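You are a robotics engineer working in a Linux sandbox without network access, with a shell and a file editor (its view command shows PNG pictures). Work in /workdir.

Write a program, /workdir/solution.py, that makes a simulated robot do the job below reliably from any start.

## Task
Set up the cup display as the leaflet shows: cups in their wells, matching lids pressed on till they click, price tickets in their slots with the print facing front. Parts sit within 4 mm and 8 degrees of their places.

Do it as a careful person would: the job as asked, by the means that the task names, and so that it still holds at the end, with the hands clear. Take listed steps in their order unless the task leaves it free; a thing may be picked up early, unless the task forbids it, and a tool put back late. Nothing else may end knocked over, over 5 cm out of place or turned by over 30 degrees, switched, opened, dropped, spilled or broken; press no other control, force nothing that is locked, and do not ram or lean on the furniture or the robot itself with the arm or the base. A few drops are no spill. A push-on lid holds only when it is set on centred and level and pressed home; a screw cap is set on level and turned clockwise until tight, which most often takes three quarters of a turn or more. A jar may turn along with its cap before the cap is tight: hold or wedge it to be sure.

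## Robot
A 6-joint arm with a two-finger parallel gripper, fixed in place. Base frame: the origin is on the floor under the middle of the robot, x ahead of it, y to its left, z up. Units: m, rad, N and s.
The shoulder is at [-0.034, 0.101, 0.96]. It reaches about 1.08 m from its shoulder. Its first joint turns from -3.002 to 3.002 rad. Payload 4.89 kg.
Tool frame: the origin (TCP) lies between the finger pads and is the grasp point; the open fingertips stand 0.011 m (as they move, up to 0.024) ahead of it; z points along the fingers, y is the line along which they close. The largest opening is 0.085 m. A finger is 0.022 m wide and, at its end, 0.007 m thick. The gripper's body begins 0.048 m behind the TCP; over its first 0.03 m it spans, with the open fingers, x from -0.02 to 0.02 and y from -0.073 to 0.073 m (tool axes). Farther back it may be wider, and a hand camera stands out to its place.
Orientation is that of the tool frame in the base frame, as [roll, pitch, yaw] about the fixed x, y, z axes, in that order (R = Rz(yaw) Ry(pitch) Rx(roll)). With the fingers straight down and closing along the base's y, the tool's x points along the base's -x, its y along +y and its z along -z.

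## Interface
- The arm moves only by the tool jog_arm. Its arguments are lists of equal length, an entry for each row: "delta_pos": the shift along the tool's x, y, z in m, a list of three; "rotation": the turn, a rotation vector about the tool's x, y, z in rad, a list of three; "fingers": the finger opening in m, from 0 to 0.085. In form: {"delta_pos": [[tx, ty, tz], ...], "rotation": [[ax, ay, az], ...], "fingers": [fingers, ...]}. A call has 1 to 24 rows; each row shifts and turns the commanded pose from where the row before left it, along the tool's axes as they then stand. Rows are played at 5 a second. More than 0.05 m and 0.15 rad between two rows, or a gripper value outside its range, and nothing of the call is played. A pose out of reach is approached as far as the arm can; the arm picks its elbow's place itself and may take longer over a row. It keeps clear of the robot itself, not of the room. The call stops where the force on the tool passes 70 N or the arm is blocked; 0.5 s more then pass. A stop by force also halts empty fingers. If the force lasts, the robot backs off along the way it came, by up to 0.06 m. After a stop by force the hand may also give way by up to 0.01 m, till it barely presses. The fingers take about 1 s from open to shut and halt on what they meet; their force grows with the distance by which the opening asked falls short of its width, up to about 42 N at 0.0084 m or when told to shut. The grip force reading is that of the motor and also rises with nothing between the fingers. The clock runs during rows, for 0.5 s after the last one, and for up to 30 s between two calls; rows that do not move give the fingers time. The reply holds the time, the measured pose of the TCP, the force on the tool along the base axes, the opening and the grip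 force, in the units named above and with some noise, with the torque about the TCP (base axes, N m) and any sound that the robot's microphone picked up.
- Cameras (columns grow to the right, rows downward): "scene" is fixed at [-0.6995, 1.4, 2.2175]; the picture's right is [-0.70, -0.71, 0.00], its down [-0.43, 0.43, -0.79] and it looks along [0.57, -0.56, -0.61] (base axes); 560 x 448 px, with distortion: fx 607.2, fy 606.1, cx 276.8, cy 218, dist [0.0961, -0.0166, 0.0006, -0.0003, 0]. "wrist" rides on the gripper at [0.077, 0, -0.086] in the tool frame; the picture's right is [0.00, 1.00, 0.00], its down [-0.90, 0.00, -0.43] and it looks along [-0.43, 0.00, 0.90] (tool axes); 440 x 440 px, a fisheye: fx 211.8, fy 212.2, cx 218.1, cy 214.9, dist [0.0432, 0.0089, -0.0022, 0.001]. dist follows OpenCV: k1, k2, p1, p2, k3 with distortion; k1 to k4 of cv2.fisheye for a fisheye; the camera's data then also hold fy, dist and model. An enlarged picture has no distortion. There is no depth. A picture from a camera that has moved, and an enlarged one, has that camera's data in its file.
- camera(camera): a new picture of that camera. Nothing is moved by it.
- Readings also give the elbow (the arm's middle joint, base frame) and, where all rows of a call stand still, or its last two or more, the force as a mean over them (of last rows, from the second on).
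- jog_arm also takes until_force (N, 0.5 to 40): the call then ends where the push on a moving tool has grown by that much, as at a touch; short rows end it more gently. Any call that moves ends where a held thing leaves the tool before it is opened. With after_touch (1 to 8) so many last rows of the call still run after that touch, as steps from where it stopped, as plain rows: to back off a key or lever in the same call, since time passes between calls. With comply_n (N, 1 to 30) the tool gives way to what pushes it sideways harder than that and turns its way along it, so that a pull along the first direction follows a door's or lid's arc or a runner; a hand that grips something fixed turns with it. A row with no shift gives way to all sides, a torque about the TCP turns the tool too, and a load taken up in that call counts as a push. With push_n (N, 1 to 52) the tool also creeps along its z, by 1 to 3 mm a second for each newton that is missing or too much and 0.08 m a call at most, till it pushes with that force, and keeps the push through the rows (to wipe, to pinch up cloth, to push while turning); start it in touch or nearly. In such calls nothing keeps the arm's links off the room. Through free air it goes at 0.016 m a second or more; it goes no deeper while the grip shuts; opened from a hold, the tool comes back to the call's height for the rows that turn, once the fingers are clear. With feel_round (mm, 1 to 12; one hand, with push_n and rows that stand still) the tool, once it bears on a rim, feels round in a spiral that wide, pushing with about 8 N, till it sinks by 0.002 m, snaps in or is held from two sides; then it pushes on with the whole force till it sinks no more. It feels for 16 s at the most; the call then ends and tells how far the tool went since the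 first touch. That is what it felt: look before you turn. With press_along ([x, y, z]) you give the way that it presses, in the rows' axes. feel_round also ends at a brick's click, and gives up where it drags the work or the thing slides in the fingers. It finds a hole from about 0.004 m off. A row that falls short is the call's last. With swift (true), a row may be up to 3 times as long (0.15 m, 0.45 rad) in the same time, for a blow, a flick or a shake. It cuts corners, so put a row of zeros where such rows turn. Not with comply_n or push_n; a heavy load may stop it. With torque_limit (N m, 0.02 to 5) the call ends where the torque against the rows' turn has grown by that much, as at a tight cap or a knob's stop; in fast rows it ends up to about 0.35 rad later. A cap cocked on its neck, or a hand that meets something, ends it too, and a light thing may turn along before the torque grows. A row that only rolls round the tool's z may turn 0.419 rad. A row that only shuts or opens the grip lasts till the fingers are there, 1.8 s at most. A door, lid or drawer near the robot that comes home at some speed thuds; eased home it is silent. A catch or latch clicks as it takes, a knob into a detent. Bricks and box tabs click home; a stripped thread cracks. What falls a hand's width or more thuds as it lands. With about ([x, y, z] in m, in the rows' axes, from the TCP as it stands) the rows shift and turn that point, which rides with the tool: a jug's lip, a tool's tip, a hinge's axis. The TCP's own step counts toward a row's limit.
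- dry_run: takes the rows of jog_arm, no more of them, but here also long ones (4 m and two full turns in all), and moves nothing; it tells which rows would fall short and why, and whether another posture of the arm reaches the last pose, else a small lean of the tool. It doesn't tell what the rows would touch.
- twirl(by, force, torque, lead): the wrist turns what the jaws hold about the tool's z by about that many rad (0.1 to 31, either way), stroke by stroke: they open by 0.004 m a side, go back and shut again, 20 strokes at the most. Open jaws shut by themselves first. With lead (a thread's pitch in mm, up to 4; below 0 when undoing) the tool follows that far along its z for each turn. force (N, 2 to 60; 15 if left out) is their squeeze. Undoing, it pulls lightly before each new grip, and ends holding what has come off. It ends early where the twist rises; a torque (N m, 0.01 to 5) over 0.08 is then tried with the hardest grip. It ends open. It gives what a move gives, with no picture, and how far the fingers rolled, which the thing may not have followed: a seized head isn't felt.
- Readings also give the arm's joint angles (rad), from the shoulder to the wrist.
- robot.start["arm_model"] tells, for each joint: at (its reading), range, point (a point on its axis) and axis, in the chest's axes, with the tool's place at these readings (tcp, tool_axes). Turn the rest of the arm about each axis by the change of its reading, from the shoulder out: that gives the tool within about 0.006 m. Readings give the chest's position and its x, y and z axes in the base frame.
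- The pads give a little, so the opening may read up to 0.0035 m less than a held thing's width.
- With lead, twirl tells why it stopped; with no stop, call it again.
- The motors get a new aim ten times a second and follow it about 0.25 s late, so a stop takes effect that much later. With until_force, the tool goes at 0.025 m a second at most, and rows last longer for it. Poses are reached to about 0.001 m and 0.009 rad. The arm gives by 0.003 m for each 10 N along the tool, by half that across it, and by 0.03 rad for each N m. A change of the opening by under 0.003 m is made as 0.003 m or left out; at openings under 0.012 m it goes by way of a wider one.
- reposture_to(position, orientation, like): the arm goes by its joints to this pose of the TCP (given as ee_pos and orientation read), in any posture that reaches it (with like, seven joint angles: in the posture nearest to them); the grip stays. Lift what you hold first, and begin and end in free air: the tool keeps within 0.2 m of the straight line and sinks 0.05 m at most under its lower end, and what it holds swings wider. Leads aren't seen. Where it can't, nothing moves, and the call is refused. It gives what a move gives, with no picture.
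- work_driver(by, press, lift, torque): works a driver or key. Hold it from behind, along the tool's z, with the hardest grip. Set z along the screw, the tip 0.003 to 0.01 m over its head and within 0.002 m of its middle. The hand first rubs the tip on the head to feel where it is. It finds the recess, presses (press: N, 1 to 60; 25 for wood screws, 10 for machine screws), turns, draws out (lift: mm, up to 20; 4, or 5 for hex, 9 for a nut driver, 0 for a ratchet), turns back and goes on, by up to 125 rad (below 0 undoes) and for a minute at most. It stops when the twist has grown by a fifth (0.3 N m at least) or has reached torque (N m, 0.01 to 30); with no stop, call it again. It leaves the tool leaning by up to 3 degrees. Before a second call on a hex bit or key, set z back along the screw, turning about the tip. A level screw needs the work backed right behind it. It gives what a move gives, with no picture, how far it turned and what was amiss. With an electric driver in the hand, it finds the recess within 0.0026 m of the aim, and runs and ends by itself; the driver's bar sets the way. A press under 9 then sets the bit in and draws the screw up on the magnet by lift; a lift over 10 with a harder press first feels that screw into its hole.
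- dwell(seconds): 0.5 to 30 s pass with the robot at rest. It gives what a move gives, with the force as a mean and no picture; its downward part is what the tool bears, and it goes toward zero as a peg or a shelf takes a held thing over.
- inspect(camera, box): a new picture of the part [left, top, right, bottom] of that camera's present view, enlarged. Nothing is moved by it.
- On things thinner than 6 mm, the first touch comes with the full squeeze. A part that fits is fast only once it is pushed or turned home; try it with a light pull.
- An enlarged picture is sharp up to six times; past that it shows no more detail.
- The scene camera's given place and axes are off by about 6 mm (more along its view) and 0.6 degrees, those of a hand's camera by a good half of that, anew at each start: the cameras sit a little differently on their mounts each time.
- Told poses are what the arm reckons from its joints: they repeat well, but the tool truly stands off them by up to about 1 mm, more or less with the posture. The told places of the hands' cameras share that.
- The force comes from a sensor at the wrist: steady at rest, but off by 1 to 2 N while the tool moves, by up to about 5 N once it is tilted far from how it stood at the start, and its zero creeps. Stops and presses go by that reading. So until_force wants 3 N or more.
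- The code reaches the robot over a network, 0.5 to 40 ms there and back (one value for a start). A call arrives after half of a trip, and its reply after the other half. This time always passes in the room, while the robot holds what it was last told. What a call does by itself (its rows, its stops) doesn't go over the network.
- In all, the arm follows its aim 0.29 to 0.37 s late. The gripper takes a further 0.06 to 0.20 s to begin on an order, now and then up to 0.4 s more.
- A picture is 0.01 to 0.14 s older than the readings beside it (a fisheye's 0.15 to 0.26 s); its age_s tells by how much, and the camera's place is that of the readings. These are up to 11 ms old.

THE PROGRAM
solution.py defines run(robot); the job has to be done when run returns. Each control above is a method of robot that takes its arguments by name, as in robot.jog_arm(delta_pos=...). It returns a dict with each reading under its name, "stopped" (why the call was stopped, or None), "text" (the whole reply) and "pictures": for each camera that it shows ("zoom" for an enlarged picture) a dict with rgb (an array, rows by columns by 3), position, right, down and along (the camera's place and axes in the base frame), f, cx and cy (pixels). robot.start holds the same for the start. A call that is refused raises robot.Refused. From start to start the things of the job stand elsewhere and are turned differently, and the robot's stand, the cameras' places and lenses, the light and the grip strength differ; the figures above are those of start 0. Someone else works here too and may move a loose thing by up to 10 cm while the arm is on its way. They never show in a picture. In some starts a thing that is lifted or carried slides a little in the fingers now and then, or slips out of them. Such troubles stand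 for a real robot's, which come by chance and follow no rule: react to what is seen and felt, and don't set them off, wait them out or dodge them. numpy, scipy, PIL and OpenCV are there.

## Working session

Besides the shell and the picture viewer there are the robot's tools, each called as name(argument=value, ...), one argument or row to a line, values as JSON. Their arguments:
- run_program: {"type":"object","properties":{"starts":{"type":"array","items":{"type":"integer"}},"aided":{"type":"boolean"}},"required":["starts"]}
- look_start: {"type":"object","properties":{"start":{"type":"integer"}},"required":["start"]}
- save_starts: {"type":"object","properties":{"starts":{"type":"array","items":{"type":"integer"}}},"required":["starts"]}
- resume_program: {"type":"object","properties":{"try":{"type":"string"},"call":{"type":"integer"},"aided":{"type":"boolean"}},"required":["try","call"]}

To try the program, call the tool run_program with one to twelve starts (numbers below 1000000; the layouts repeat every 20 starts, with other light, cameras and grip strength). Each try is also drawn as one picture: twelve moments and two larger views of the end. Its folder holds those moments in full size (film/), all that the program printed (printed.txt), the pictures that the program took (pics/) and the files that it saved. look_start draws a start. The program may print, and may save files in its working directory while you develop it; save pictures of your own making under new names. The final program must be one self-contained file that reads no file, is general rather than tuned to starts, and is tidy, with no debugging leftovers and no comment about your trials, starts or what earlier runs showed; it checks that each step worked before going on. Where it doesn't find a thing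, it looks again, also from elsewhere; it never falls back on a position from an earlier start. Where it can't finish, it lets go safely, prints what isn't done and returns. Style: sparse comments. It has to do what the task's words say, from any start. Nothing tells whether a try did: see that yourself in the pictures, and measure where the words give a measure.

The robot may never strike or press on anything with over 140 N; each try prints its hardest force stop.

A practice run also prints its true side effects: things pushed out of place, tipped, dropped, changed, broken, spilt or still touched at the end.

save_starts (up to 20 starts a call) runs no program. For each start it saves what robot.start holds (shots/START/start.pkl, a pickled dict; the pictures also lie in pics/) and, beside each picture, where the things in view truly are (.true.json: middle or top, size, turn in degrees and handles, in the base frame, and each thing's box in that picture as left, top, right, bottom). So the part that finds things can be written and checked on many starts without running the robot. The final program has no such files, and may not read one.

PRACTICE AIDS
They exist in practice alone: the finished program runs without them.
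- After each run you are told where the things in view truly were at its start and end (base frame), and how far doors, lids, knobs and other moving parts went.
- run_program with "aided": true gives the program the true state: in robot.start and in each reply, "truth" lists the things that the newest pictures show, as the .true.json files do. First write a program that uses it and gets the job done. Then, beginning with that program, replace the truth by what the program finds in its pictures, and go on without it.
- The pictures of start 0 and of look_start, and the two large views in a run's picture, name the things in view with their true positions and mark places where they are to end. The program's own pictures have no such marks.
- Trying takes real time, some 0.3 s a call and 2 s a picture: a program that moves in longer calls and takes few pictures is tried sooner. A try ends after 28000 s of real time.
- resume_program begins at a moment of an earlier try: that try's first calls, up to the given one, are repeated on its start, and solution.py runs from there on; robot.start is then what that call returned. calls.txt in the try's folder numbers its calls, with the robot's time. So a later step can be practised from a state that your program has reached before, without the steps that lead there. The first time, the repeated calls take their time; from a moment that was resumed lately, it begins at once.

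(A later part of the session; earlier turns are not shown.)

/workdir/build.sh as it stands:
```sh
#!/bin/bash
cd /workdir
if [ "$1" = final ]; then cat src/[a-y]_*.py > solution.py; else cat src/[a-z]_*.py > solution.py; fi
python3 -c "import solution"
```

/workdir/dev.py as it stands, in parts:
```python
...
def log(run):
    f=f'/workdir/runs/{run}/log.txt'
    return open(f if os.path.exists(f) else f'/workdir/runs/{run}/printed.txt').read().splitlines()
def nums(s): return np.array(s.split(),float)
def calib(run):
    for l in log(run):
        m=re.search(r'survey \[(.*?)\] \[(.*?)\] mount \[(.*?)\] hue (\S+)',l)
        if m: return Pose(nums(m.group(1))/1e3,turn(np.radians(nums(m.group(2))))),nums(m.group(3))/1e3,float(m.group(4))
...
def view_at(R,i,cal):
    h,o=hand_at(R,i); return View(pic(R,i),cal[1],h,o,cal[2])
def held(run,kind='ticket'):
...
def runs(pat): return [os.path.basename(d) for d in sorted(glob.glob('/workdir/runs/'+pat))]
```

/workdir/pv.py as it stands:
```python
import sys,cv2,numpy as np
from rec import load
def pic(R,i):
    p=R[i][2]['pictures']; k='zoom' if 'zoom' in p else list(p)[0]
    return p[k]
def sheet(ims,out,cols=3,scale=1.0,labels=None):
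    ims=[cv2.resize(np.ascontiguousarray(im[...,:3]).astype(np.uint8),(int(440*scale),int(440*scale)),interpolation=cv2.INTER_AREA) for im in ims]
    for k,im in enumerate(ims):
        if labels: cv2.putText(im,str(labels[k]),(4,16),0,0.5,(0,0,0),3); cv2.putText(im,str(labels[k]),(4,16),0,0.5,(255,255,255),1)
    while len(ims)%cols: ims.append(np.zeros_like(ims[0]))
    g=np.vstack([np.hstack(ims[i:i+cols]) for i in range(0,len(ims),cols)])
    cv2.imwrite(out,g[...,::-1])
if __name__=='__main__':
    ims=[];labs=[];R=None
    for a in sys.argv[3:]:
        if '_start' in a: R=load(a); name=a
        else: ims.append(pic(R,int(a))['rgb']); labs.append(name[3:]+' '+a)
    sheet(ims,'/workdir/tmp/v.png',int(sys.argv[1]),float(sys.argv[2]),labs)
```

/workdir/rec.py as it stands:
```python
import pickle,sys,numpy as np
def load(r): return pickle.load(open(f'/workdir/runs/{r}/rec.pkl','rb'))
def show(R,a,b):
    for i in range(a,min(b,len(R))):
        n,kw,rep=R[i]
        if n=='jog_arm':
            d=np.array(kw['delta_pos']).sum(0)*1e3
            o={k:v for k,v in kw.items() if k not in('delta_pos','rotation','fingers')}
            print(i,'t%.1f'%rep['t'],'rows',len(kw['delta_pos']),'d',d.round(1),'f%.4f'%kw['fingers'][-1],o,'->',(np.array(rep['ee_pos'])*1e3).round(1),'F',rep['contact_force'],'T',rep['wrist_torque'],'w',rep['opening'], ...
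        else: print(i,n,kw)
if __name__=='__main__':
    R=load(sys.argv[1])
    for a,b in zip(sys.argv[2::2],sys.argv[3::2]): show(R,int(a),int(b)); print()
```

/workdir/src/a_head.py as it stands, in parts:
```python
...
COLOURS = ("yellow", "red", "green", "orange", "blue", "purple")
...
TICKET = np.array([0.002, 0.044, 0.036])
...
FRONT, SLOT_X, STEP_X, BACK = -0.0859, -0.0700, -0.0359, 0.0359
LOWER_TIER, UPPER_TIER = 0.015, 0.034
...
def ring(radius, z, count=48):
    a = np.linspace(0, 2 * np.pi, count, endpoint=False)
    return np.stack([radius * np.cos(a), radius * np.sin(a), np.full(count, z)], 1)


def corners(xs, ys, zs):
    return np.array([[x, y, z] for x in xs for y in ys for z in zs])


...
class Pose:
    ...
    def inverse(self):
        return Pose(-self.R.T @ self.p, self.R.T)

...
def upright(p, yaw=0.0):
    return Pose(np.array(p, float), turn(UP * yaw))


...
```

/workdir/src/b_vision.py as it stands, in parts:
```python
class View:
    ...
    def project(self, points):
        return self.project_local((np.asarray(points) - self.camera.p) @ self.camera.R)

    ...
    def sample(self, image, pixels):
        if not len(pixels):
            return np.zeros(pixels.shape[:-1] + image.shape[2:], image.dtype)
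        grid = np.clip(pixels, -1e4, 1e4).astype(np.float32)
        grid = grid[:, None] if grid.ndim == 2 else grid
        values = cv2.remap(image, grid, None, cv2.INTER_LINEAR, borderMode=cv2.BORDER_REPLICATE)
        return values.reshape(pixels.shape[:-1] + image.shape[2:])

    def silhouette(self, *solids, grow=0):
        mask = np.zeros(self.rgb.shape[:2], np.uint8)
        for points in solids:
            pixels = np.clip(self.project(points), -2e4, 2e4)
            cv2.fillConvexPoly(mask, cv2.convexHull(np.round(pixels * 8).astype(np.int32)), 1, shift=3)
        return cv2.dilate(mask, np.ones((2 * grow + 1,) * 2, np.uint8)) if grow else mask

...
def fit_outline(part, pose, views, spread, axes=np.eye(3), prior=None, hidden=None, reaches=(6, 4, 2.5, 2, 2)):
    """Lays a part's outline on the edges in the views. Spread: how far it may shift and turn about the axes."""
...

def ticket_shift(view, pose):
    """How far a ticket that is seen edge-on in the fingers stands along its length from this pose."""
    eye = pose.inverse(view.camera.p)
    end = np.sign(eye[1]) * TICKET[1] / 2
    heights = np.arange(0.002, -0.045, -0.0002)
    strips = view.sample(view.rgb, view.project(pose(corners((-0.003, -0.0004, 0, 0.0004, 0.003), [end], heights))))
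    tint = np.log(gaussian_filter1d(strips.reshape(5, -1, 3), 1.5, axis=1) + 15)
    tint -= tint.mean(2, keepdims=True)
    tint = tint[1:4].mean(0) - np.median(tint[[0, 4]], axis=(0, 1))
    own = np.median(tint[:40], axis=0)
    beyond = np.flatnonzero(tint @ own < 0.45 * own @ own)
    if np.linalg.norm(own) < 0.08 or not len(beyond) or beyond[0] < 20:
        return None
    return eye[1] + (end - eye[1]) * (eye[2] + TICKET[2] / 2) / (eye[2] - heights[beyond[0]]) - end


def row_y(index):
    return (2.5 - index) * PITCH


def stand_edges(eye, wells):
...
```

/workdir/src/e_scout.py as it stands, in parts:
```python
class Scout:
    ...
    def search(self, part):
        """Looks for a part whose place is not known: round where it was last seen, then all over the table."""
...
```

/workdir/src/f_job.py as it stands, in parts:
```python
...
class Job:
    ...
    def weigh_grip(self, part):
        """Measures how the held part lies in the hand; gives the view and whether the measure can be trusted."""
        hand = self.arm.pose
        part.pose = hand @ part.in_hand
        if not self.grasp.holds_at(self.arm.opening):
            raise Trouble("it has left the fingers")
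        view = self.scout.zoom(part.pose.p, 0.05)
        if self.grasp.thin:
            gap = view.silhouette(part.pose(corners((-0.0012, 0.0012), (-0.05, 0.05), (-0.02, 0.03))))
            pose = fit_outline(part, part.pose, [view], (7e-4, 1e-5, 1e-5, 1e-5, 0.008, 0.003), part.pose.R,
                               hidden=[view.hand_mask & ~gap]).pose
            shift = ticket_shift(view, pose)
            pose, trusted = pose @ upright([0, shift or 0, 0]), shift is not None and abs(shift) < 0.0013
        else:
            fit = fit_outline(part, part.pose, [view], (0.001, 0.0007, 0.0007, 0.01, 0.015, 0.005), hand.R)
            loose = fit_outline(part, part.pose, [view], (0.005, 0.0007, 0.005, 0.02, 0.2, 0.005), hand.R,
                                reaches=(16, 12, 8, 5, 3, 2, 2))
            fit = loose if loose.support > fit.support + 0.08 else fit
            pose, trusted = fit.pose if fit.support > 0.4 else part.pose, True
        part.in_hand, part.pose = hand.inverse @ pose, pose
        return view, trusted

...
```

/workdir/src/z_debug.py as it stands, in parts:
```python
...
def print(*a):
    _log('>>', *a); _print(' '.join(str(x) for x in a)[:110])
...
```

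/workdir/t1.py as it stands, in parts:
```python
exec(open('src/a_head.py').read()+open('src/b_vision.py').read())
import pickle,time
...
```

```bash
cd /workdir && python3 - <<'E'
def between(f,a,b,new):
    s=open(f).read(); i=s.index(a); j=s.index(b,i); open(f,'w').write(s[:i]+new+s[j:])
between('src/b_vision.py','def ticket_shift(','def row_y(','''def ticket_shift(view, pose):
    """How far a ticket that is seen edge-on in the fingers stands from this pose, in its own axes; or None."""
    eye = pose.inverse(view.camera.p)
    end = np.sign(eye[1]) * TICKET[1] / 2
    across, heights = np.linspace(-0.005, 0.005, 101), np.arange(0.015, -0.05, -0.0002)
    patch = view.sample(view.rgb, view.project(pose(corners(across, [end], heights))).reshape(len(across), -1, 2))
    tint = np.log(gaussian_filter1d(patch, 1.5, axis=1) + 15)
    tint -= tint.mean(2, keepdims=True)
    tint -= np.median(tint[[0, -1]], axis=(0, 1))
    middle = 10 + np.convolve(np.linalg.norm(tint[:, :120].mean(1), axis=1), np.ones(21), "valid").argmax()
    strip = tint[middle - 4:middle + 5].mean(0)
    own = np.median(strip[:75], axis=0)
    beyond = np.flatnonzero(strip @ own < 0.45 * own @ own)
    if np.linalg.norm(own) < 0.08 or not len(beyond) or beyond[0] < 20:
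        return None
    along = eye[1] + (end - eye[1]) * (eye[2] + TICKET[2] / 2) / (eye[2] - heights[beyond[0]]) - end
    return np.array([across[middle], along, 0])


''')
between('src/f_job.py','''            gap = view.silhouette''','''        else:
            fit = fit_outline(part, part.pose, [view], (0.001''','''            shift = ticket_shift(view, part.pose)
            pose = part.pose if shift is None else part.pose @ upright(shift)
            trusted = shift is not None and abs(shift[1]) < 0.0013
''')
E
cat > t7.py <<'E'
from dev import *
for run in runs('00[89]_*'):
    R=load(run); cal=calib(run); out=[]
    for i,part,ih in held(run)[:7]:
        v=view_at(R,i,cal); p=v.hand@ih; s=ticket_shift(v,p)
        if s is None: out.append('None'); continue
        p2=p@upright(s)
        gap = v.silhouette(p2(corners((-0.0012, 0.0012), (-0.05, 0.05), (-0.02, 0.03))))
        f = fit_outline(part, p2, [v], (7e-4, 1e-5, 1e-5, 1e-5, 0.001, 0.001), p.R, hidden=[v.hand_mask & ~gap],reaches=(2,2,2))
        sg=np.sign(ih.R[1,0])
        out.append('%s %.1f(%.1f) %.1f'%(part.name[0],sg*s[0]*1e3,sg*p.inverse(f.pose.p)[0]*1e3,s[1]*1e3))
    L=[nums(m.group(1))[1] for l in log(run) for m in [re.search(r'weigh_grip w 0.0[3-6].* change \[(.*?)\]',l)] if m]
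    print(run[4:],'cups %.1f lids %.1f'%(np.median(L[:6]),np.median(L[6:])),' | '.join(out))
E
./build.sh && python3 t7.py
```

```text
start1 cups 0.4 lids 0.4 p 0.3(0.3) 0.0 | b 0.0(0.2) -0.2 | o 0.1(0.3) 0.0 | g 0.1(0.3) 0.2 | r 0.5(0.6) -0.1
start2 cups 0.8 lids 0.8 p 1.2(1.3) 0.2 | b 0.8(0.9) -0.9 | o 0.9(1.0) 0.0 | g 0.9(1.3) 0.1 | r 1.1(1.1) 0.0 | y 0.7(0.9) 0.6
start10 cups 0.7 lids 0.9 p 0.6(0.7) 0.2 | b 0.5(0.7) 0.2 | b 0.6(0.7) -0.2 | o 0.5(0.7) 0.5 | g 0.5(0.7) 0.1 | g 0.6(0.7) -0.2 | r 0.7(0.8) 0.0
start11 cups 1.0 lids 0.9 p 0.9(1.0) -0.3 | b 0.8(0.9) -0.4 | o 0.7(0.7) -4.7 | o 0.8(0.9) 0.1 | g 0.7(0.8) -0.3 | r 0.6(0.5) -0.4 | y 0.8(0.9) 0.2
start12 cups 0.4 lids 0.5 p 0.3(0.4) -0.5 | b 0.4(0.4) -0.8 | o 0.2(0.2) -0.2 | g 0.6(0.7) 0.1 | r 0.2(0.2) 0.3 | y 0.2(0.2) 0.2 | y 0.3(0.2) 0.2
start13 cups 0.6 lids 0.7 p 0.6(0.7) 0.1 | b 0.4(0.5) 0.0 | o 0.6(0.7) -0.2 | g 0.5(0.7) 0.2 | r 0.7(0.8) 0.2 | y 0.5(0.6) 0.6
start15 cups 0.6 lids 0.5 p 0.1(-0.1) -0.1 | b 0.5(0.7) 0.1 | o 0.7(0.7) -0.2 | g 0.5(0.3) -0.2 | r 0.2(0.1) 0.3 | y 0.8(0.8) 0.3
start3 cups 0.1 lids 0.2 p 0.0(0.1) -0.2 | b 0.1(0.2) 0.1 | o 0.3(0.2) 0.1 | g 0.2(0.4) 0.0 | r -0.2(-0.2) -0.1 | y -0.1(-0.2) 0.3
start4 cups -0.7 lids -0.7 p -0.9(-0.6) 0.1 | b -0.5(-0.3) 0.1 | o -0.6(-0.5) -0.1 | g -0.5(-0.5) 0.1 | g -1.0(-0.8) -0.1 | r -0.2(-0.2) 0.1 | y -0.3(-0.4) -0.5
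start5 cups 0.5 lids 0.5 p 0.5(0.4) -0.5 | b 0.5(0.6) -0.5 | o 0.5(0.6) -0.1 | g 0.6(0.7) 0.2 | r 0.4(0.3) 0.0 | y 0.8(0.7) 0.2
start6 cups -0.4 lids -0.3 p -0.2(-0.1) -0.3 | b -0.3(-0.2) 1.4 | o -0.4(-0.3) 0.4 | g -0.4(-0.2) -0.6 | r -0.2(-0.1) -0.9 | y -0.5(-0.4) -0.6
start7 cups 0.2 lids 0.3 p 0.2(0.3) -0.8 | b -0.2(-0.2) 0.8 | o -0.1(0.1) 0.2 | g -0.2(-0.1) -0.2 | r -0.1(-0.1) 0.2 | y -0.1(0.0) -0.5
start8 cups -0.5 lids -0.5 p -0.5(-0.5) -0.1 | b -0.5(-0.6) 0.0 | b -0.3(-0.1) -0.2 | o -0.2(-0.4) -4.4 | o -0.5(-0.6) -11.1 | g -0.3(-0.3) -0.8 | r -0.3(-0.3) 0.0
start9 cups -0.3 lids -0.1 p -0.1(-0.1) 0.0 | p -0.2(-0.1) -8.6 | b 0.1(0.2) 0.3 | b -2.6(-2.1) -4.0 | o 0.0(-0.1) -0.4 | g -0.4(-0.2) -0.2 | r -0.2(-0.0) 0.6
```

run_program(
  starts=[9,1,8],
)

```text
start 9: the program ran to its end; ended at 576 s after 334 calls; force stops 0; side effects: none; picture: runs/012_start9/film.png
truly, at the start (base frame, m): yellow cup middle [0.655, 0.49, 0.749], turned -90.0 degrees; red cup middle [0.569, 0.388, 0.752], turned -157.0 degrees; green cup middle [0.74, 0.407, 0.754], turned -90.0 degrees; orange cup middle [0.58, 0.508, 0.757], turned -117.0 degrees; blue cup middle [0.74, 0.49, 0.76], turned -90.0 degrees; purple cup middle [0.655, 0.407, 0.762], turned -90.0 degrees; yellow price ticket middle [0.567, 0.165, 0.752], turned -90.0 degrees; red price ticket middle [0.567, 0.034, 0.752], turned -90.0 degrees; green price ticket middle [0.567, 0.295, 0.752], turned -90.0 degrees; orange price ticket middle [0.567, -0.031, 0.752], turned -90.0 degrees; blue price ticket middle [0.567, 0.099, 0.752], turned -90.0 degrees; purple price ticket middle [0.567, 0.23, 0.752], turned -90.0 degrees; yellow lid middle [0.582, -0.241, 0.737], turned 166.0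 degrees; red lid middle [0.739, -0.228, 0.737], turned -90.0 degrees; green lid middle [0.652, -0.143, 0.737], turned -90.0 degrees; orange lid middle [0.739, -0.143, 0.737], turned -90.0 degrees
truly, at the end (base frame, m): yellow cup middle [0.72, 0.301, 0.771], turned -169.0 degrees; red cup middle [0.721, 0.233, 0.774], turned 124.0 degrees; green cup middle [0.721, 0.166, 0.776], turned -90.0 degrees; orange cup middle [0.72, 0.098, 0.779], turned -117.0 degrees; blue cup middle [0.721, 0.03, 0.782], turned -90.0 degrees; purple cup middle [0.722, -0.038, 0.784], turned -91.0 degrees; yellow price ticket middle [0.651, 0.302, 0.755], turned -90.0 degrees; red price ticket middle [0.651, 0.234, 0.755], turned -90.0 degrees; green price ticket middle [0.651, 0.166, 0.755], turned -90.0 degrees; orange price ticket middle [0.651, 0.098, 0.755], turned -90.0 degrees; blue price ticket middle [0.652, 0.03, 0.755], turned -90.0 degrees; purple price ticket middle [0.651, -0.037, 0.755], turned -90.0 degrees; yellow lid middle [0.72, 0.301, 0.787], turned 167.0 degrees; red lid middle [0.721, 0.233, 0.792], turned -80.0 degrees; green lid middle [0.721, 0.166, 0.797], turned -90.0 degrees; orange lid middle [0.72, 0.098, 0.803], turned -130.0 degrees
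purple ticket: the hand has no room to take it
purple ticket: the hand has no room to take it
purple ticket: the hand has no room to take it
purple ticket: the hand has no room to take it
purple ticket: the hand has no room to take it
purple ticket: the hand has no room to take it
Not done: purple ticket

start 1: the program ran to its end; ended at 539 s after 320 calls; force stops 0; side effects: none; picture: runs/012_start1/film.png
truly, at the start (base frame, m): yellow cup middle [0.636, 0.472, 0.749], turned 77.0 degrees; red cup middle [0.57, 0.407, 0.752], turned -90.0 degrees; green cup middle [0.74, 0.407, 0.754], turned -90.0 degrees; orange cup middle [0.57, 0.49, 0.757], turned -90.0 degrees; blue cup middle [0.74, 0.49, 0.76], turned -90.0 degrees; purple cup middle [0.655, 0.407, 0.762], turned -90.0 degrees; yellow price ticket middle [0.567, 0.165, 0.752], turned -90.0 degrees; red price ticket middle [0.567, 0.034, 0.752], turned -90.0 degrees; green price ticket middle [0.567, 0.295, 0.752], turned -90.0 degrees; orange price ticket middle [0.567, -0.031, 0.752], turned -90.0 degrees; blue price ticket middle [0.567, 0.099, 0.752], turned -90.0 degrees; purple price ticket middle [0.567, 0.23, 0.752], turned -90.0 degrees; yellow lid middle [0.565, -0.228, 0.737], turned -90.0 degrees; red lid middle [0.739, -0.228, 0.737], turned -90.0 degrees; green lid middle [0.652, -0.143, 0.737], turned -90.0 degrees; orange lid middle [0.739, -0.143, 0.737], turned -90.0 degrees
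truly, at the end (base frame, m): yellow cup middle [0.722, 0.302, 0.771], turned 76.0 degrees; red cup middle [0.721, 0.234, 0.774], turned -89.0 degrees; green cup middle [0.721, 0.166, 0.776], turned -90.0 degrees; orange cup middle [0.722, 0.097, 0.779], turned -90.0 degrees; blue cup middle [0.72, 0.031, 0.782], turned -90.0 degrees; purple cup middle [0.722, -0.037, 0.784], turned -90.0 degrees; yellow price ticket middle [0.651, 0.302, 0.755], turned -90.0 degrees; red price ticket middle [0.651, 0.234, 0.755], turned -90.0 degrees; green price ticket middle [0.651, 0.166, 0.755], turned -90.0 degrees; orange price ticket middle [0.651, 0.098, 0.755], turned -90.0 degrees; blue price ticket middle [0.651, 0.03, 0.755], turned -90.0 degrees; purple price ticket middle [0.651, -0.037, 0.755], turned -90.0 degrees; yellow lid middle [0.722, 0.302, 0.787], turned -90.0 degrees; red lid middle [0.721, 0.234, 0.792], turned -59.0 degrees; green lid middle [0.721, 0.166, 0.797], turned -78.0 degrees; orange lid middle [0.722, 0.097, 0.803], turned -148.0 degrees
orange lid: the hand has no room to take it
orange lid: the hand has no room to take it
orange lid: the hand has no room to take it
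The display is set up.

start 8: the program ran to its end; ended at 1181 s after 632 calls; force stops 6, the hardest at 70 N; side effects: none; picture: runs/012_start8/film.png
truly, at the start (base frame, m): yellow cup middle [0.605, 0.44, 0.749], turned -90.0 degrees; red cup middle [0.52, 0.357, 0.752], turned -90.0 degrees; green cup middle [0.69, 0.357, 0.754], turned -90.0 degrees; orange cup middle [0.52, 0.44, 0.757], turned -90.0 degrees; blue cup middle [0.69, 0.44, 0.76], turned -90.0 degrees; purple cup middle [0.605, 0.357, 0.762], turned -90.0 degrees; yellow price ticket middle [0.517, 0.115, 0.752], turned -90.0 degrees; red price ticket middle [0.517, -0.016, 0.752], turned -90.0 degrees; green price ticket middle [0.517, 0.245, 0.752], turned -90.0 degrees; orange price ticket middle [0.517, -0.081, 0.752], turned -90.0 degrees; blue price ticket middle [0.517, 0.049, 0.752], turned -90.0 degrees; purple price ticket middle [0.517, 0.18, 0.752], turned -90.0 degrees; yellow lid middle [0.515, -0.278, 0.737], turned -90.0 degrees; red lid middle [0.689, -0.278, 0.737], turned -90.0 degrees; green lid middle [0.602, -0.193, 0.737], turned -90.0 degrees; orange lid middle [0.689, -0.193, 0.737], turned -90.0 degrees
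truly, at the end (base frame, m): yellow cup middle [0.671, 0.251, 0.771], turned -89.0 degrees; red cup middle [0.67, 0.183, 0.774], turned -89.0 degrees; green cup middle [0.671, 0.116, 0.776], turned -90.0 degrees; orange cup middle [0.67, 0.048, 0.779], turned -89.0 degrees; blue cup middle [0.671, -0.02, 0.782], turned -91.0 degrees; purple cup middle [0.672, -0.089, 0.784], turned -89.0 degrees; yellow price ticket middle [0.601, 0.251, 0.755], turned -90.0 degrees; red price ticket middle [0.517, -0.016, 0.752], turned -90.0 degrees; green price ticket middle [0.601, 0.116, 0.755], turned -90.0 degrees; orange price ticket middle [0.601, 0.048, 0.755], turned -90.0 degrees; blue price ticket middle [0.601, -0.019, 0.755], turned -90.0 degrees; purple price ticket middle [0.601, -0.087, 0.755], turned -90.0 degrees; yellow lid middle [0.671, 0.251, 0.787], turned -89.0 degrees; red lid middle [0.67, 0.183, 0.792], turned -79.0 degrees; green lid middle [0.671, 0.116, 0.797], turned -90.0 degrees; orange lid middle [0.67, 0.048, 0.803], turned -169.0 degrees
red ticket: it was not found
red ticket: it was not found
red ticket: it was not found
red ticket: it was not found
red ticket: it was not found
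red ticket: it was not found
Not done: red ticket
```

```bash
cd /workdir; head -4 runs/012_start9/log.txt | cut -c1-420; grep -n "purple ticket" -A3 runs/012_start9/log.txt | head -50 | cut -c1-220; tail -32 runs/012_start9/log.txt | cut -c1-200
```

```text
     fit_stand [719.59 134.17 734.3 ] [0.4 0.1 0.2] sup 0.97
     fit_stand [679.25 134.51 726.18] [  30.6    0.9 -177.1] sup 0.44
     fit_stand [720.44 131.34 733.41] [0.  0.2 0. ] sup 1.00
  [21 31s] survey [720.44 131.34 733.41] [0.  0.2 0. ] mount [ 0.02  2.68  0.28  5.46 -6.91 -0.63] hue 46.0
106:  [212 357s] confirm purple ticket True sup [1.0] [566.5  229.06 753.21] [ 0.   0.1 -0. ]
107-  [215 363s] close_on True w 0.0020 rise 48
108:  [215 363s] pick purple ticket w 0.0020 f 31 yaw -90 lean 0 final True in_hand [-0.34 -0.   29.69] [-127.3 -127.3    0.1]
109-  [217 367s] weigh_grip True w 0.0020 sup [] change [-0.55 -0.2   0.  ] [-0.  0. -0.]
110-  [217 367s] sees_stand True
111-  [220 372s] sink short -0.4 off [ 0.16 -0.09] F [0.3, -0.6, 1.0]
112:  [225 382s] seated purple ticket True sup 1.00 [ 0.25  0.62 -1.18] [ 0.1 -0.2  0.2]
113-  [227 387s] confirm blue ticket True sup [1.0] [566.45  98.8  753.2 ] [ 0.1 -0.2 -0. ]
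114-  [230 393s] close_on True w 0.0020 rise 48
115-  [230 393s] pick blue ticket w 0.0020 f 32 yaw -90 lean -0 final True in_hand [-0.26 -0.   29.9 ] [-127.3 -127.3    0.1]
--
164:  [313 542s] seated purple ticket False sup 0.99 [ 0.29  0.66 -1.31] [-0.   0.   0.1]
165:  [317 549s] locate purple ticket at [650.54 -38.22 756.6 ] False sup [0.7, 0.57, 0.68, 0.51, 0.41, 0.55, 0.46] None
166:  [327 566s] locate purple ticket at [668.82 -23.61 748.41] True sup [0.76, 0.62, 0.37, 0.67, 0.54, 0.42, 0.49] [651.75 -35.26 770.45] [-60.6 -15.7  -8.7]
167:  [327 566s] search purple ticket [651.75 -35.26 770.45] [-60.6 -15.7  -8.7]
168:>> purple ticket: the hand has no room to take it
169:>> purple ticket: the hand has no room to take it
170:>> purple ticket: the hand has no room to take it
171:>> purple ticket: the hand has no room to take it
172:>> purple ticket: the hand has no room to take it
173:>> purple ticket: the hand has no room to take it
174-  [329 570s] sees_stand True
175-  [329 570s] seated yellow lid True sup 0.99 [ 1.03  0.27 -0.49] [-0.  -0.9 -0. ]
176-  [329 570s] seated red lid True sup 0.97 [ 1.34  0.24 -0.11] [ 0. -1. -0.]
--
188:>> Not done: purple ticket
189-cpu 25.9 s
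  [311 540s] seated green ticket True sup 0.90 [ 0.61 -0.54 -1.15] [-0.2  0.5 -0.3]
  [311 540s] seated orange ticket True sup 0.93 [ 0.62 -0.19 -1.1 ] [0.3 0.5 0.1]
  [313 542s] sees_stand True
  [313 542s] seated blue lid True sup 0.96 [0.56 1.19 0.08] [-0.  -0.6 -0. ]
  [313 542s] seated purple lid True sup 0.96 [1.24 1.44 0.3 ] [-0.2 -0.4  0. ]
  [313 542s] seated blue ticket True sup 0.95 [ 0.89 -0.1  -0.13] [-0.4  0.7 -0.3]
  [313 542s] seated purple ticket False sup 0.99 [ 0.29  0.66 -1.31] [-0.   0.   0.1]
  [317 549s] locate purple ticket at [650.54 -38.22 756.6 ] False sup [0.7, 0.57, 0.68, 0.51, 0.41, 0.55, 0.46] None
  [327 566s] locate purple ticket at [668.82 -23.61 748.41] True sup [0.76, 0.62, 0.37, 0.67, 0.54, 0.42, 0.49] [651.75 -35.26 770.45] [-60.6 -15.7  -8.7]
  [327 566s] search purple ticket [651.75 -35.26 770.45] [-60.6 -15.7  -8.7]
>> purple ticket: the hand has no room to take it
>> purple ticket: the hand has no room to take it
>> purple ticket: the hand has no room to take it
>> purple ticket: the hand has no room to take it
>> purple ticket: the hand has no room to take it
>> purple ticket: the hand has no room to take it
  [329 570s] sees_stand True
  [329 570s] seated yellow lid True sup 0.99 [ 1.03  0.27 -0.49] [-0.  -0.9 -0. ]
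  [329 570s] seated red lid True sup 0.97 [ 1.34  0.24 -0.11] [ 0. -1. -0.]
  [329 570s] seated yellow ticket True sup 0.94 [ 0.42  0.38 -1.04] [-0.1  0.3 -0.1]
  [329 570s] seated red ticket True sup 0.84 [ 0.63  0.39 -0.89] [0.4 0.5 0.2]
  [331 572s] sees_stand True
  [331 572s] seated green lid True sup 0.96 [ 0.43  0.2  -0.47] [-0.  -0.4 -0. ]
  [331 572s] seated orange lid True sup 0.99 [-0.3   0.41 -0.54] [-0.1 -0.6  0. ]
  [331 572s] seated green ticket True sup 1.00 [ 0.44 -0.18 -1.42] [-0.2  0.3 -0.2]
  [331 572s] seated orange ticket True sup 0.86 [ 0.49  0.12 -1.38] [0.2 0.4 0.1]
  [333 574s] sees_stand True
  [333 574s] seated blue lid True sup 0.96 [ 0.75  0.84 -0.05] [ 0.  -0.6 -0. ]
  [333 574s] seated purple lid True sup 0.95 [1.25 1.12 0.27] [-0.2 -0.4  0. ]
  [333 574s] seated blue ticket True sup 0.93 [ 0.95 -0.43 -0.06] [-0.5  0.7 -0.4]
>> Not done: purple ticket
cpu 25.9 s
```

```bash
cd /workdir && head -4 runs/012_start8/log.txt | cut -c1-420; grep -n "red ticket\|  ! .*stopped" runs/012_start8/log.txt | head -50 | cut -c1-200; head -4 runs/012_start1/log.txt | cut -c1-420
```

```text
     fit_stand [674.95  84.53 730.91] [0.3 0.  0.3] sup 1.00
     fit_stand [633.9   85.2  724.07] [  33.3    0.  -176.7] sup 0.45
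     fit_stand [670.44  82.52 733.45] [-0.   0.1  0. ] sup 0.99
  [21 31s] survey [670.44  82.52 733.45] [-0.   0.1  0. ] mount [ 0.42  0.95 -4.62  8.13 -7.31  0.58] hue 37.3
137:  [279 475s] confirm red ticket False sup [0.56] [514.26 178.74 753.42] [-0.   0.2  0.2]
138:  [286 488s] locate red ticket at [529.68 -30.8  748.45] False sup [0.56, 0.5, 0.49, 0.33, 0.49, 0.5] None
139:  [294 501s] locate red ticket at [526.72 -23.66 748.45] False sup [0.52, 0.54, 0.48, 0.53, 0.4, 0.51] None
140:  [298 509s] locate red ticket at [ 777.22 -240.43  748.45] False sup [0.34, 0.36, 0.37, 0.3, 0.28, 0.3] None
141:  [310 531s] locate red ticket at [ 778.6  -226.67  748.45] False sup [0.31, 0.38, 0.38, 0.31, 0.26, 0.27] None
142:   ! 316 545.9 [0.6076, -0.4362, 0.9595] stopped in row 3: the force on the tool passed its limit at  None
143:   ! 335 587.4 [0.6711, -0.4591, 0.9745] stopped in row 3: the arm was blocked (forearm on something  None
144:>> red ticket: it was not found
152:  [355 622s] locate red ticket at [515.02 -10.11 748.45] False sup [0.48, 0.46, 0.43, 0.48, 0.47, 0.51] None
153:  [359 630s] locate red ticket at [528.42 -28.71 748.45] False sup [0.49, 0.52, 0.48, 0.45, 0.52, 0.51] None
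154:  [367 644s] locate red ticket at [ 773.66 -239.78  748.45] False sup [0.44, 0.29, 0.39, 0.41, 0.35, 0.41] None
155:  [379 666s] locate red ticket at [ 778.77 -226.55  748.45] False sup [0.42, 0.38, 0.3, 0.29, 0.31, 0.32] None
156:   ! 385 681.0 [0.6096, -0.4391, 0.9615] stopped in row 4: the force on the tool passed its limit at  None
157:   ! 404 723.1 [0.6719, -0.4613, 0.975] stopped in row 3: the arm was blocked (forearm on something  None
158:>> red ticket: it was not found
159:  [410 735s] locate red ticket at [514.6   -4.28 748.45] False sup [0.47, 0.45, 0.47, 0.45, 0.48, 0.49] None
160:  [414 742s] locate red ticket at [527.82 -29.13 748.45] False sup [0.5, 0.47, 0.47, 0.48, 0.36, 0.48] None
161:  [422 756s] locate red ticket at [ 774.42 -240.22  748.45] False sup [0.37, 0.36, 0.32, 0.36, 0.24, 0.31] None
162:  [434 778s] locate red ticket at [ 777.6  -226.22  748.45] False sup [0.4, 0.33, 0.38, 0.36, 0.32, 0.32] None
163:   ! 440 793.4 [0.6122, -0.4365, 0.9549] stopped in row 3: the force on the tool passed its limit at  None
164:   ! 459 834.7 [0.6718, -0.4607, 0.9739] stopped in row 3: the arm was blocked (forearm on something  None
165:>> red ticket: it was not found
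166:  [465 845s] locate red ticket at [514.69 -10.84 748.45] False sup [0.45, 0.47, 0.48, 0.48, 0.44, 0.52] None
167:  [469 853s] locate red ticket at [528.1  -28.38 748.45] False sup [0.43, 0.54, 0.46, 0.37, 0.49, 0.44] None
168:  [477 867s] locate red ticket at [ 774.49 -239.87  748.45] False sup [0.46, 0.34, 0.32, 0.36, 0.33, 0.31] None
169:  [489 888s] locate red ticket at [ 772.46 -226.89  748.45] False sup [0.25, 0.44, 0.3, 0.26, 0.44, 0.36] None
170:   ! 495 903.9 [0.6095, -0.4361, 0.9596] stopped in row 4: the force on the tool passed its limit at  None
171:   ! 514 944.2 [0.6732, -0.4695, 0.9761] stopped in row 3: the arm was blocked; the commanded pose is None
172:>> red ticket: it was not found
173:  [524 963s] locate red ticket at [526.16 -23.12 748.45] False sup [0.54, 0.49, 0.53, 0.47, 0.41, 0.48] None
174:  [528 970s] locate red ticket at [ 773.06 -239.82  748.45] False sup [0.42, 0.3, 0.31, 0.35, 0.18, 0.31] None
175:  [540 992s] locate red ticket at [ 778.02 -226.34  748.45] False sup [0.41, 0.33, 0.32, 0.37, 0.32, 0.34] None
176:   ! 546 1007.1 [0.6092, -0.436, 0.9581] stopped in row 3: the force on the tool passed its limit at  None
177:  [557 1028s] locate red ticket at [511.74 -20.37 748.45] False sup [0.48, 0.56, 0.43, 0.4, 0.49, 0.46] None
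178:   ! 570 1058.6 [0.671, -0.4598, 0.9738] stopped in row 3: the arm was blocked (forearm on something  None
179:>> red ticket: it was not found
180:  [576 1069s] locate red ticket at [514.77  -4.68 748.45] False sup [0.38, 0.54, 0.54, 0.4, 0.45, 0.49] None
181:  [580 1077s] locate red ticket at [529.48 -30.81 748.45] False sup [0.53, 0.47, 0.47, 0.35, 0.48, 0.46] None
182:  [588 1091s] locate red ticket at [ 779.27 -241.73  748.45] False sup [0.4, 0.26, 0.37, 0.32, 0.35, 0.32] None
183:  [600 1112s] locate red ticket at [ 776.4  -225.7   748.45] False sup [0.44, 0.31, 0.28, 0.34, 0.27, 0.21] None
184:   ! 606 1127.5 [0.6095, -0.4362, 0.9594] stopped in row 4: the force on the tool passed its limit at  None
185:   ! 625 1169.2 [0.6714, -0.4598, 0.9744] stopped in row 3: the arm was blocked (forearm on something  None
186:>> red ticket: it was not found
201:>> Not done: red ticket
     fit_stand [722.63 130.83 733.9 ] [-0.   0.8  0.3] sup 0.93
     fit_stand [682.5  129.93 725.81] [  31.1    0.8 -176.7] sup 0.43
     fit_stand [721.57 131.85 733.21] [ 0.  0. -0.] sup 0.99
  [21 30s] survey [721.57 131.85 733.21] [ 0.  0. -0.] mount [-0.41 -0.91 -0.53  3.11  0.63  7.23] hue 38.2
```

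```bash
cd /workdir && sed -n 5p runs/012_start8/log.txt | cut -c1-500;sed -n 5p runs/012_start9/log.txt | cut -c1-500; python3 - <<'E'
from rec import *
R=load('012_start8')
print([i for i,r in enumerate(R) if r[0]!='jog_arm' and (i<23 or 278<i<340)])
print(R[316][2]['text'][:900]); print(R[335][2]['text'][:900])
R=load('012_start9')
print([i for i,r in enumerate(R) if r[0]!='jog_arm' and (i<23 or 305<i<340)])
E
```

```text
yc:[605 441] rc:[520 358] gc:[690 358] oc:[520 441] bc:[690 441] pc:[605 358] yl:[ 515 -278] rl:[ 689 -278] gl:[ 602 -193] ol:[ 689 -192] bl:[ 515 -193] pl:[ 602 -278] yt:[517 116] rt:[513 180] gt:[515 245] ot:[515 -80] bt:[516  51] pt:[515 180] clutter [([1005.0, -669.0], 31), ([846.0, -590.0], 41), ([790.0, -555.0], 39), ([803.0, -504.0], 58), ([668.0, -502.0], 30), ([430.0, -331.0], 32), ([430.0, -368.0], 28), ([384.0, -164.0], 66), ([514.0, -13.0], 40), ([420.0, 317.0], 43)]
yc:[655 490] rc:[569 387] gc:[740 407] oc:[580 508] bc:[740 490] pc:[655 406] yl:[ 583 -242] rl:[ 740 -229] gl:[ 652 -143] ol:[ 739 -143] bl:[ 565 -144] pl:[ 653 -229] yt:None rt:[567  34] gt:[566 294] ot:[565 -31] bt:[567  98] pt:[566 229] clutter [([1017.0, 87.0], 49), ([1012.0, -471.0], 55), ([473.0, -109.0], 41), ([938.0, -228.0], 55), ([447.0, -59.0], 48), ([445.0, 90.0], 54), ([445.0, 9.0], 55), ([474.0, 368.0], 36), ([939.0, -72.0], 56), ([447.0, 283.0], 51), ([445.0, 133.0], 52), ([429.0
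[0, 2, 4, 6, 9, 11, 13, 15, 17, 19, 21, 279, 282, 284, 286, 288, 290, 292, 294, 296, 298, 300, 302, 304, 306, 308, 310, 312, 314, 318, 320, 322, 324, 326, 328, 330, 333, 337]
t: 545.9
ee_pos: [0.6076, -0.4362, 0.9595]
orientation: [-3.136, 0.249, -3.14]
contact_force: [0.2, 1.5, 0.2]
wrist_torque: [-0.05, -0.05, 0.1]
opening: 0.0848
finger_force: 0.0
joint angles: [-0.935, 0.45, 0.0, 1.553, 2.155, 1.374, -0.92]
elbow: [0.175, -0.1439, 1.343]
joints allow a turn about the tool's z of: [3.84, -2.094]
chest position: [0.0, 0.0, 0.96]
chest axes: [[1.0, 0.0, 0.0], [0.0, 1.0, 0.0], [0.0, 0.0, 1.0]]
stops so far: 1, the hardest at 70 N
stopped in row 3: the force on the tool passed its limit at 70 N (the readings are from after the stop); the commanded pose is now the measured one
t: 587.4
ee_pos: [0.6711, -0.4591, 0.9745]
orientation: [3.14, -0.012, 1.576]
contact_force: [0.8, -1.0, 0.1]
wrist_torque: [0.14, 0.11, -0.01]
opening: 0.0851
finger_force: 0.0
joint angles: [-0.824, 0.684, 0.0, 1.073, 1.749, 1.56, 0.742]
elbow: [0.2479, -0.1922, 1.2891]
joints allow a turn about the tool's z of: [2.269, -3.665]
the forearm leant on something, up to 77 N
chest position: [0.0, 0.0, 0.96]
chest axes: [[1.0, -0.0001, 0.0], [0.0001, 1.0, 0.0], [0.0, 0.0, 1.0]]
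hardest press of base, trunk or arm so far: 32 N
stops so far: 2, the hardest at 70 N
stopped in row 3: the arm was blocked (forearm on something outside); the commanded pose is now the measured one
[0, 2, 4, 6, 9, 11, 13, 15, 17, 19, 21, 307, 309, 311, 313, 315, 317, 319, 321, 323, 325, 327, 329, 331, 333]
```

View /workdir/runs/012_start8/film.png

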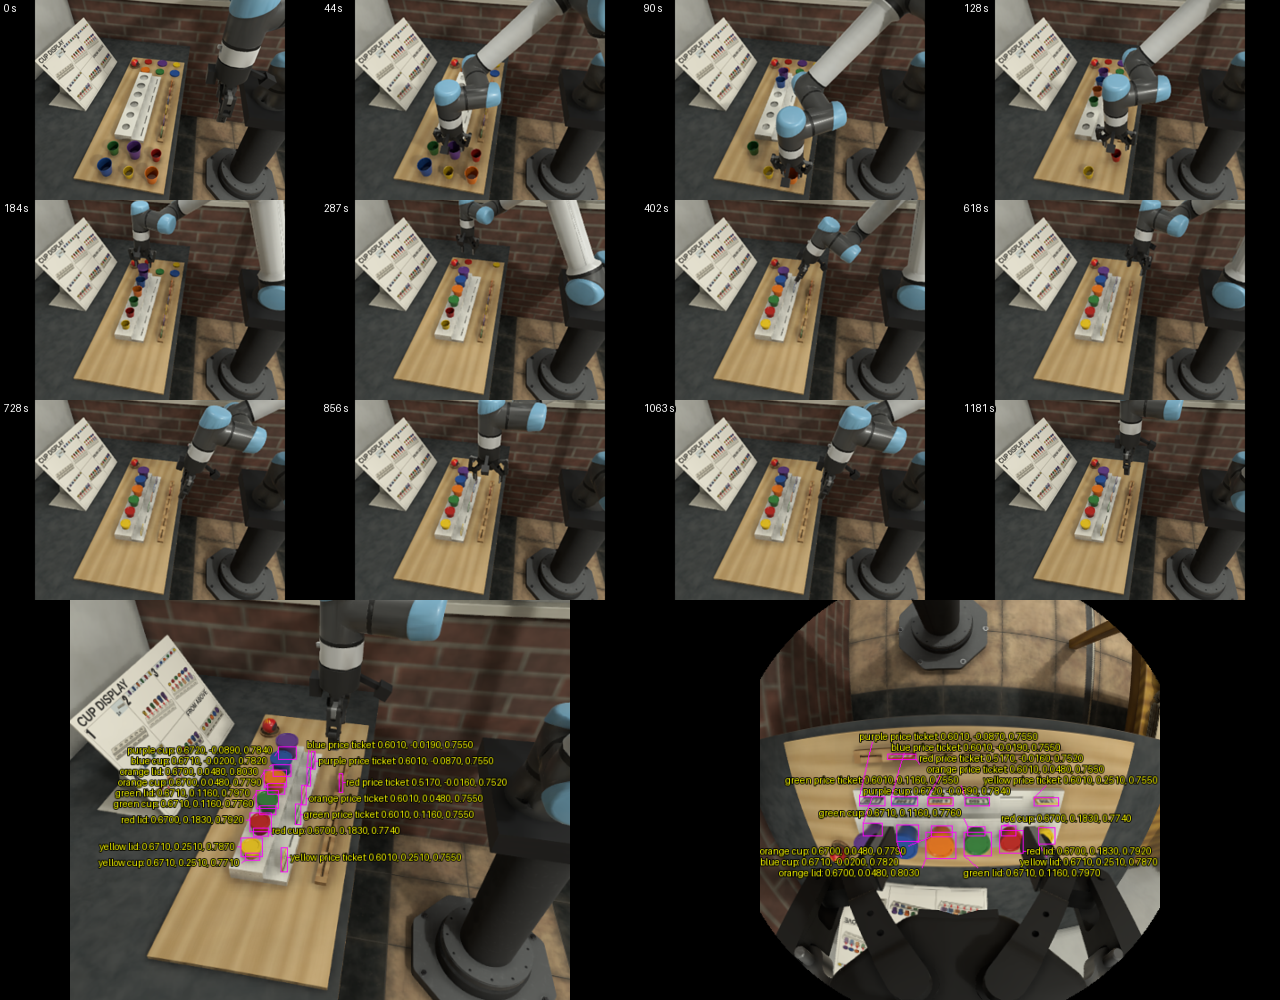

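```bash
cd /workdir && python3 pv.py 4 0.85 012_start8 15 17 19 21 284 286 292 294 012_start9 15 17 19 21 225 313 315 317
```

```text
(no output)
```

View /workdir/tmp/v.png

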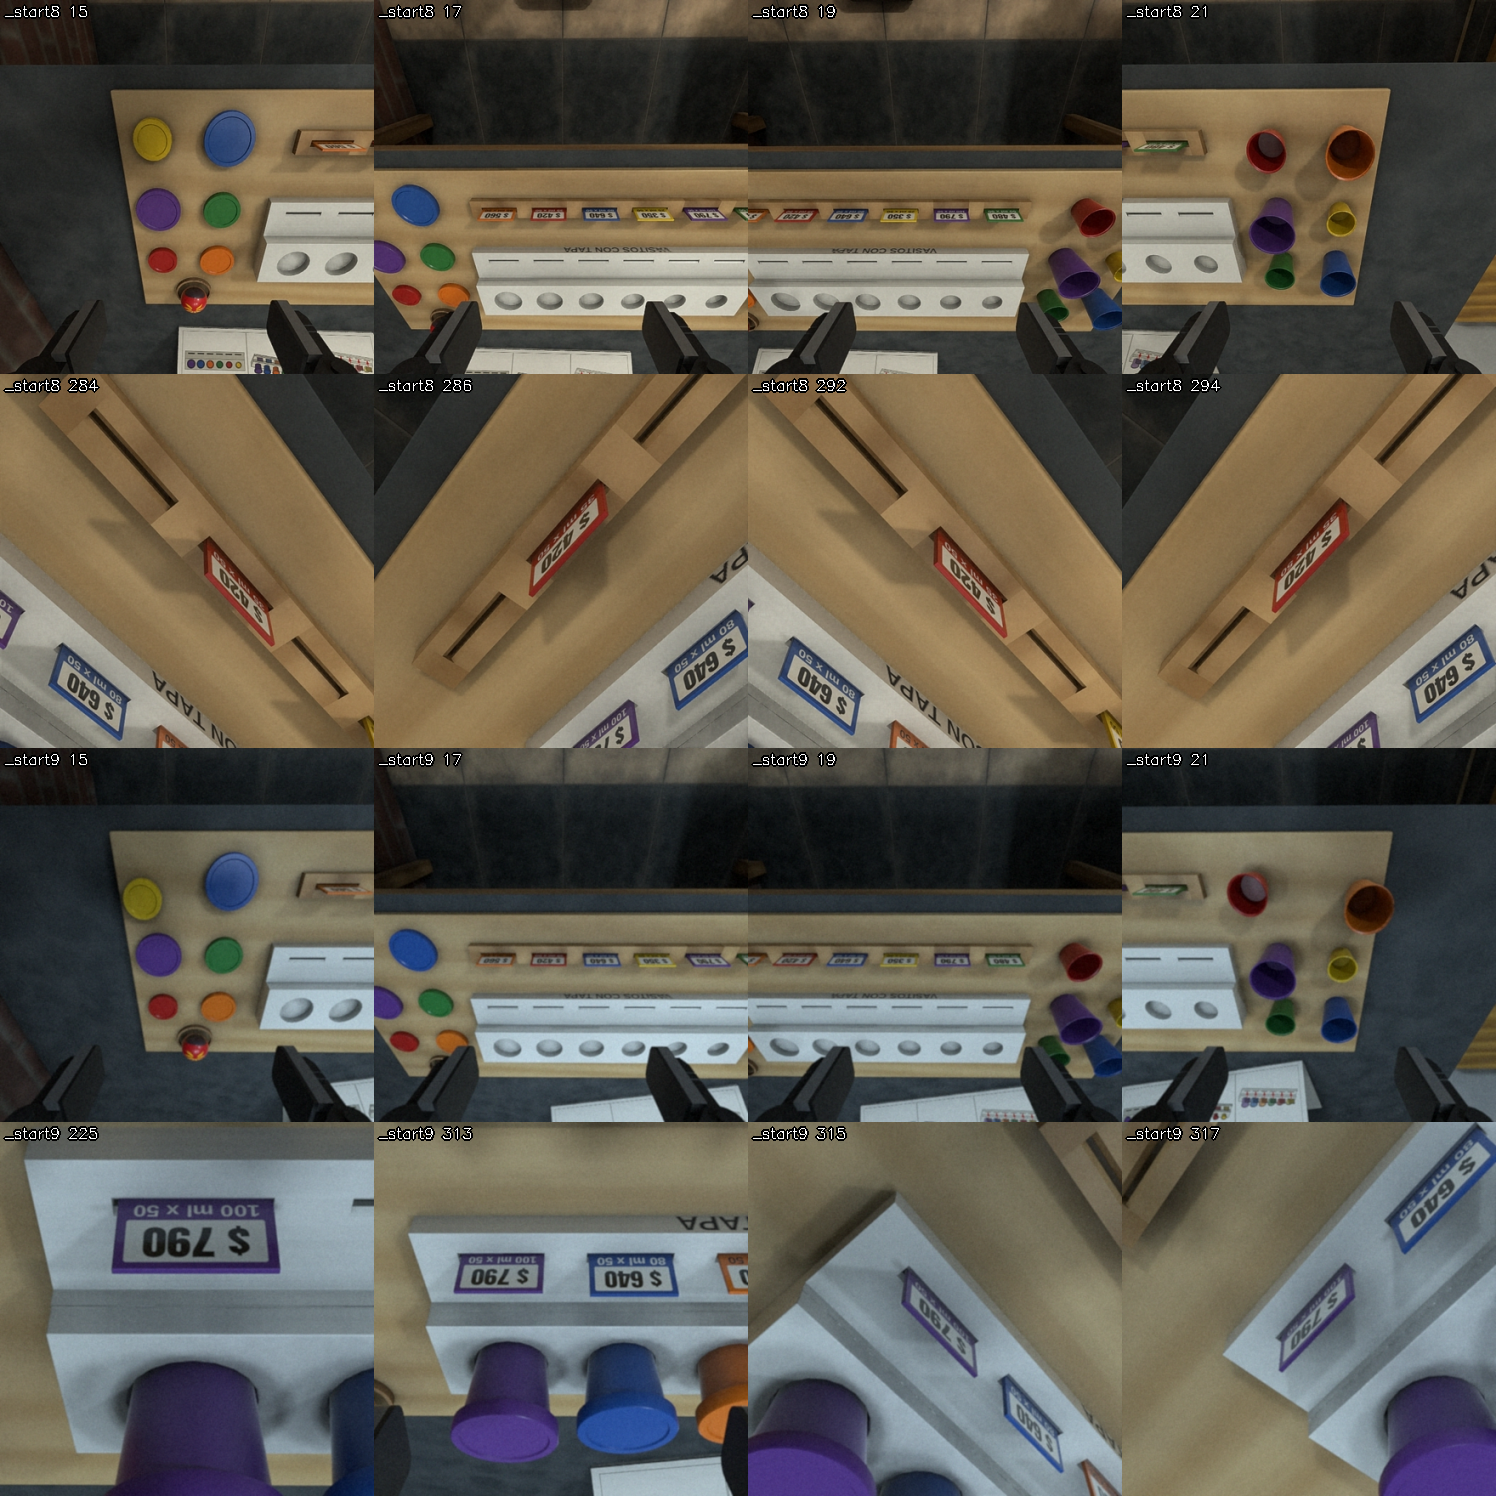

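```bash
cd /workdir && cat > t9.py <<'E'
from dev import *
def hsv(c): return cv2.cvtColor(np.float32(c).reshape(-1,1,3)/255,cv2.COLOR_RGB2HSV)[:,0]
for run in runs('00[89]_*'):
    R=load(run); cal=calib(run); st=cal[0]
    ins=[i for i,r in enumerate(R) if r[0]=='inspect']
    v=view_at(R,ins[1],cal)
    col=lambda v,P: np.median(v.sample(v.rgb,v.project(P)),0)
    white=col(v,st(corners([-0.052],np.linspace(-0.15,0.15,30),[LOWER_TIER])))
    white2=col(v,st(corners([-0.029,0.029],np.linspace(-0.15,0.15,30),[UPPER_TIER])))
    wood=col(v,st(corners([FRONT-0.02],np.linspace(-0.15,0.15,30),[0])))
    g=white2.mean()/white2
    out={}
    for l in log(run):
        m=re.search(r'\[(\d+) \d+s\] confirm (\w+) lid True sup \S+ \[(.*?)\]',l)
        if m:
            v=view_at(R,int(m.group(1)),cal); c=col(v,ring(0.012,0.004)+nums(m.group(3))/1e3); out[m.group(2)]=(hsv(c)[0],hsv(c*g)[0])
    f=lambda h:'%3.0f/%.2f'%(h[0] if h[0]<330 else h[0]-360,h[1])
    print('%-8s'%run[4:],white2.astype(int),(white*g/(white*g).mean()),'wood',f(hsv(wood)[0]),f(hsv(wood*g)[0]),'|',' '.join(f(out[c][1]) for c in COLOURS if c in out))
E
python3 t9.py
```

```text
start1   [254 254 254] [1.03 1.02 0.95] wood  38/0.39  38/0.39 |  47/0.82   3/0.78 121/0.51  25/0.85 219/0.67 272/0.51
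start2   [204 197 184] [1. 1. 1.] wood  34/0.43  34/0.37 |  49/0.84   2/0.78 124/0.54  25/0.87 220/0.73 267/0.55
start10  [221 225 218] [1. 1. 1.] wood  40/0.36  37/0.35 |  48/0.83   2/0.76 123/0.50  25/0.86 220/0.69 268/0.53
start11  [220 218 202] [1. 1. 1.] wood  37/0.41  35/0.36 |  48/0.84   2/0.78 125/0.53  25/0.86 220/0.72 267/0.55
start12  [200 198 193] [1. 1. 1.] wood  37/0.38  37/0.36 |  47/0.79   2/0.75 126/0.51  25/0.83 220/0.69 269/0.53
start13  [201 201 185] [1. 1. 1.] wood  39/0.42  36/0.37 |  48/0.84   2/0.78 125/0.54  25/0.87 220/0.74 268/0.56
start15  [254 254 254] [1.   1.01 0.99] wood  37/0.36  37/0.36 |  48/0.83   2/0.77 125/0.54  25/0.85 220/0.72 267/0.55
start3   [200 197 188] [1. 1. 1.] wood  35/0.42  35/0.38 |  47/0.81   2/0.77 126/0.52  25/0.85 220/0.72 268/0.55
start4   [232 232 227] [1. 1. 1.] wood  37/0.37  36/0.36 |  47/0.81   2/0.78 126/0.54  25/0.85 220/0.72 268/0.55
start5   [249 253 244] [1.   1.01 0.99] wood  40/0.38  38/0.37 |  46/0.80   2/0.76 123/0.51  26/0.85 220/0.63 269/0.52
start6   [251 254 253] [1.   1.01 0.99] wood  38/0.35  36/0.35 |  48/0.81   2/0.77 126/0.55  25/0.85 219/0.73 267/0.53
start7   [221 216 211] [1.   1.   0.99] wood  35/0.39  36/0.36 |  48/0.82   1/0.77 126/0.51  25/0.85 220/0.73 267/0.55
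start8   [218 216 200] [1. 1. 1.] wood  37/0.42  34/0.37 |  47/0.80   2/0.77 125/0.52  25/0.85 220/0.72 267/0.54
start9   [204 227 238] [1. 1. 1.] wood  49/0.24  36/0.35 |  47/0.81   1/0.77 128/0.57  25/0.84 220/0.74 266/0.56
```

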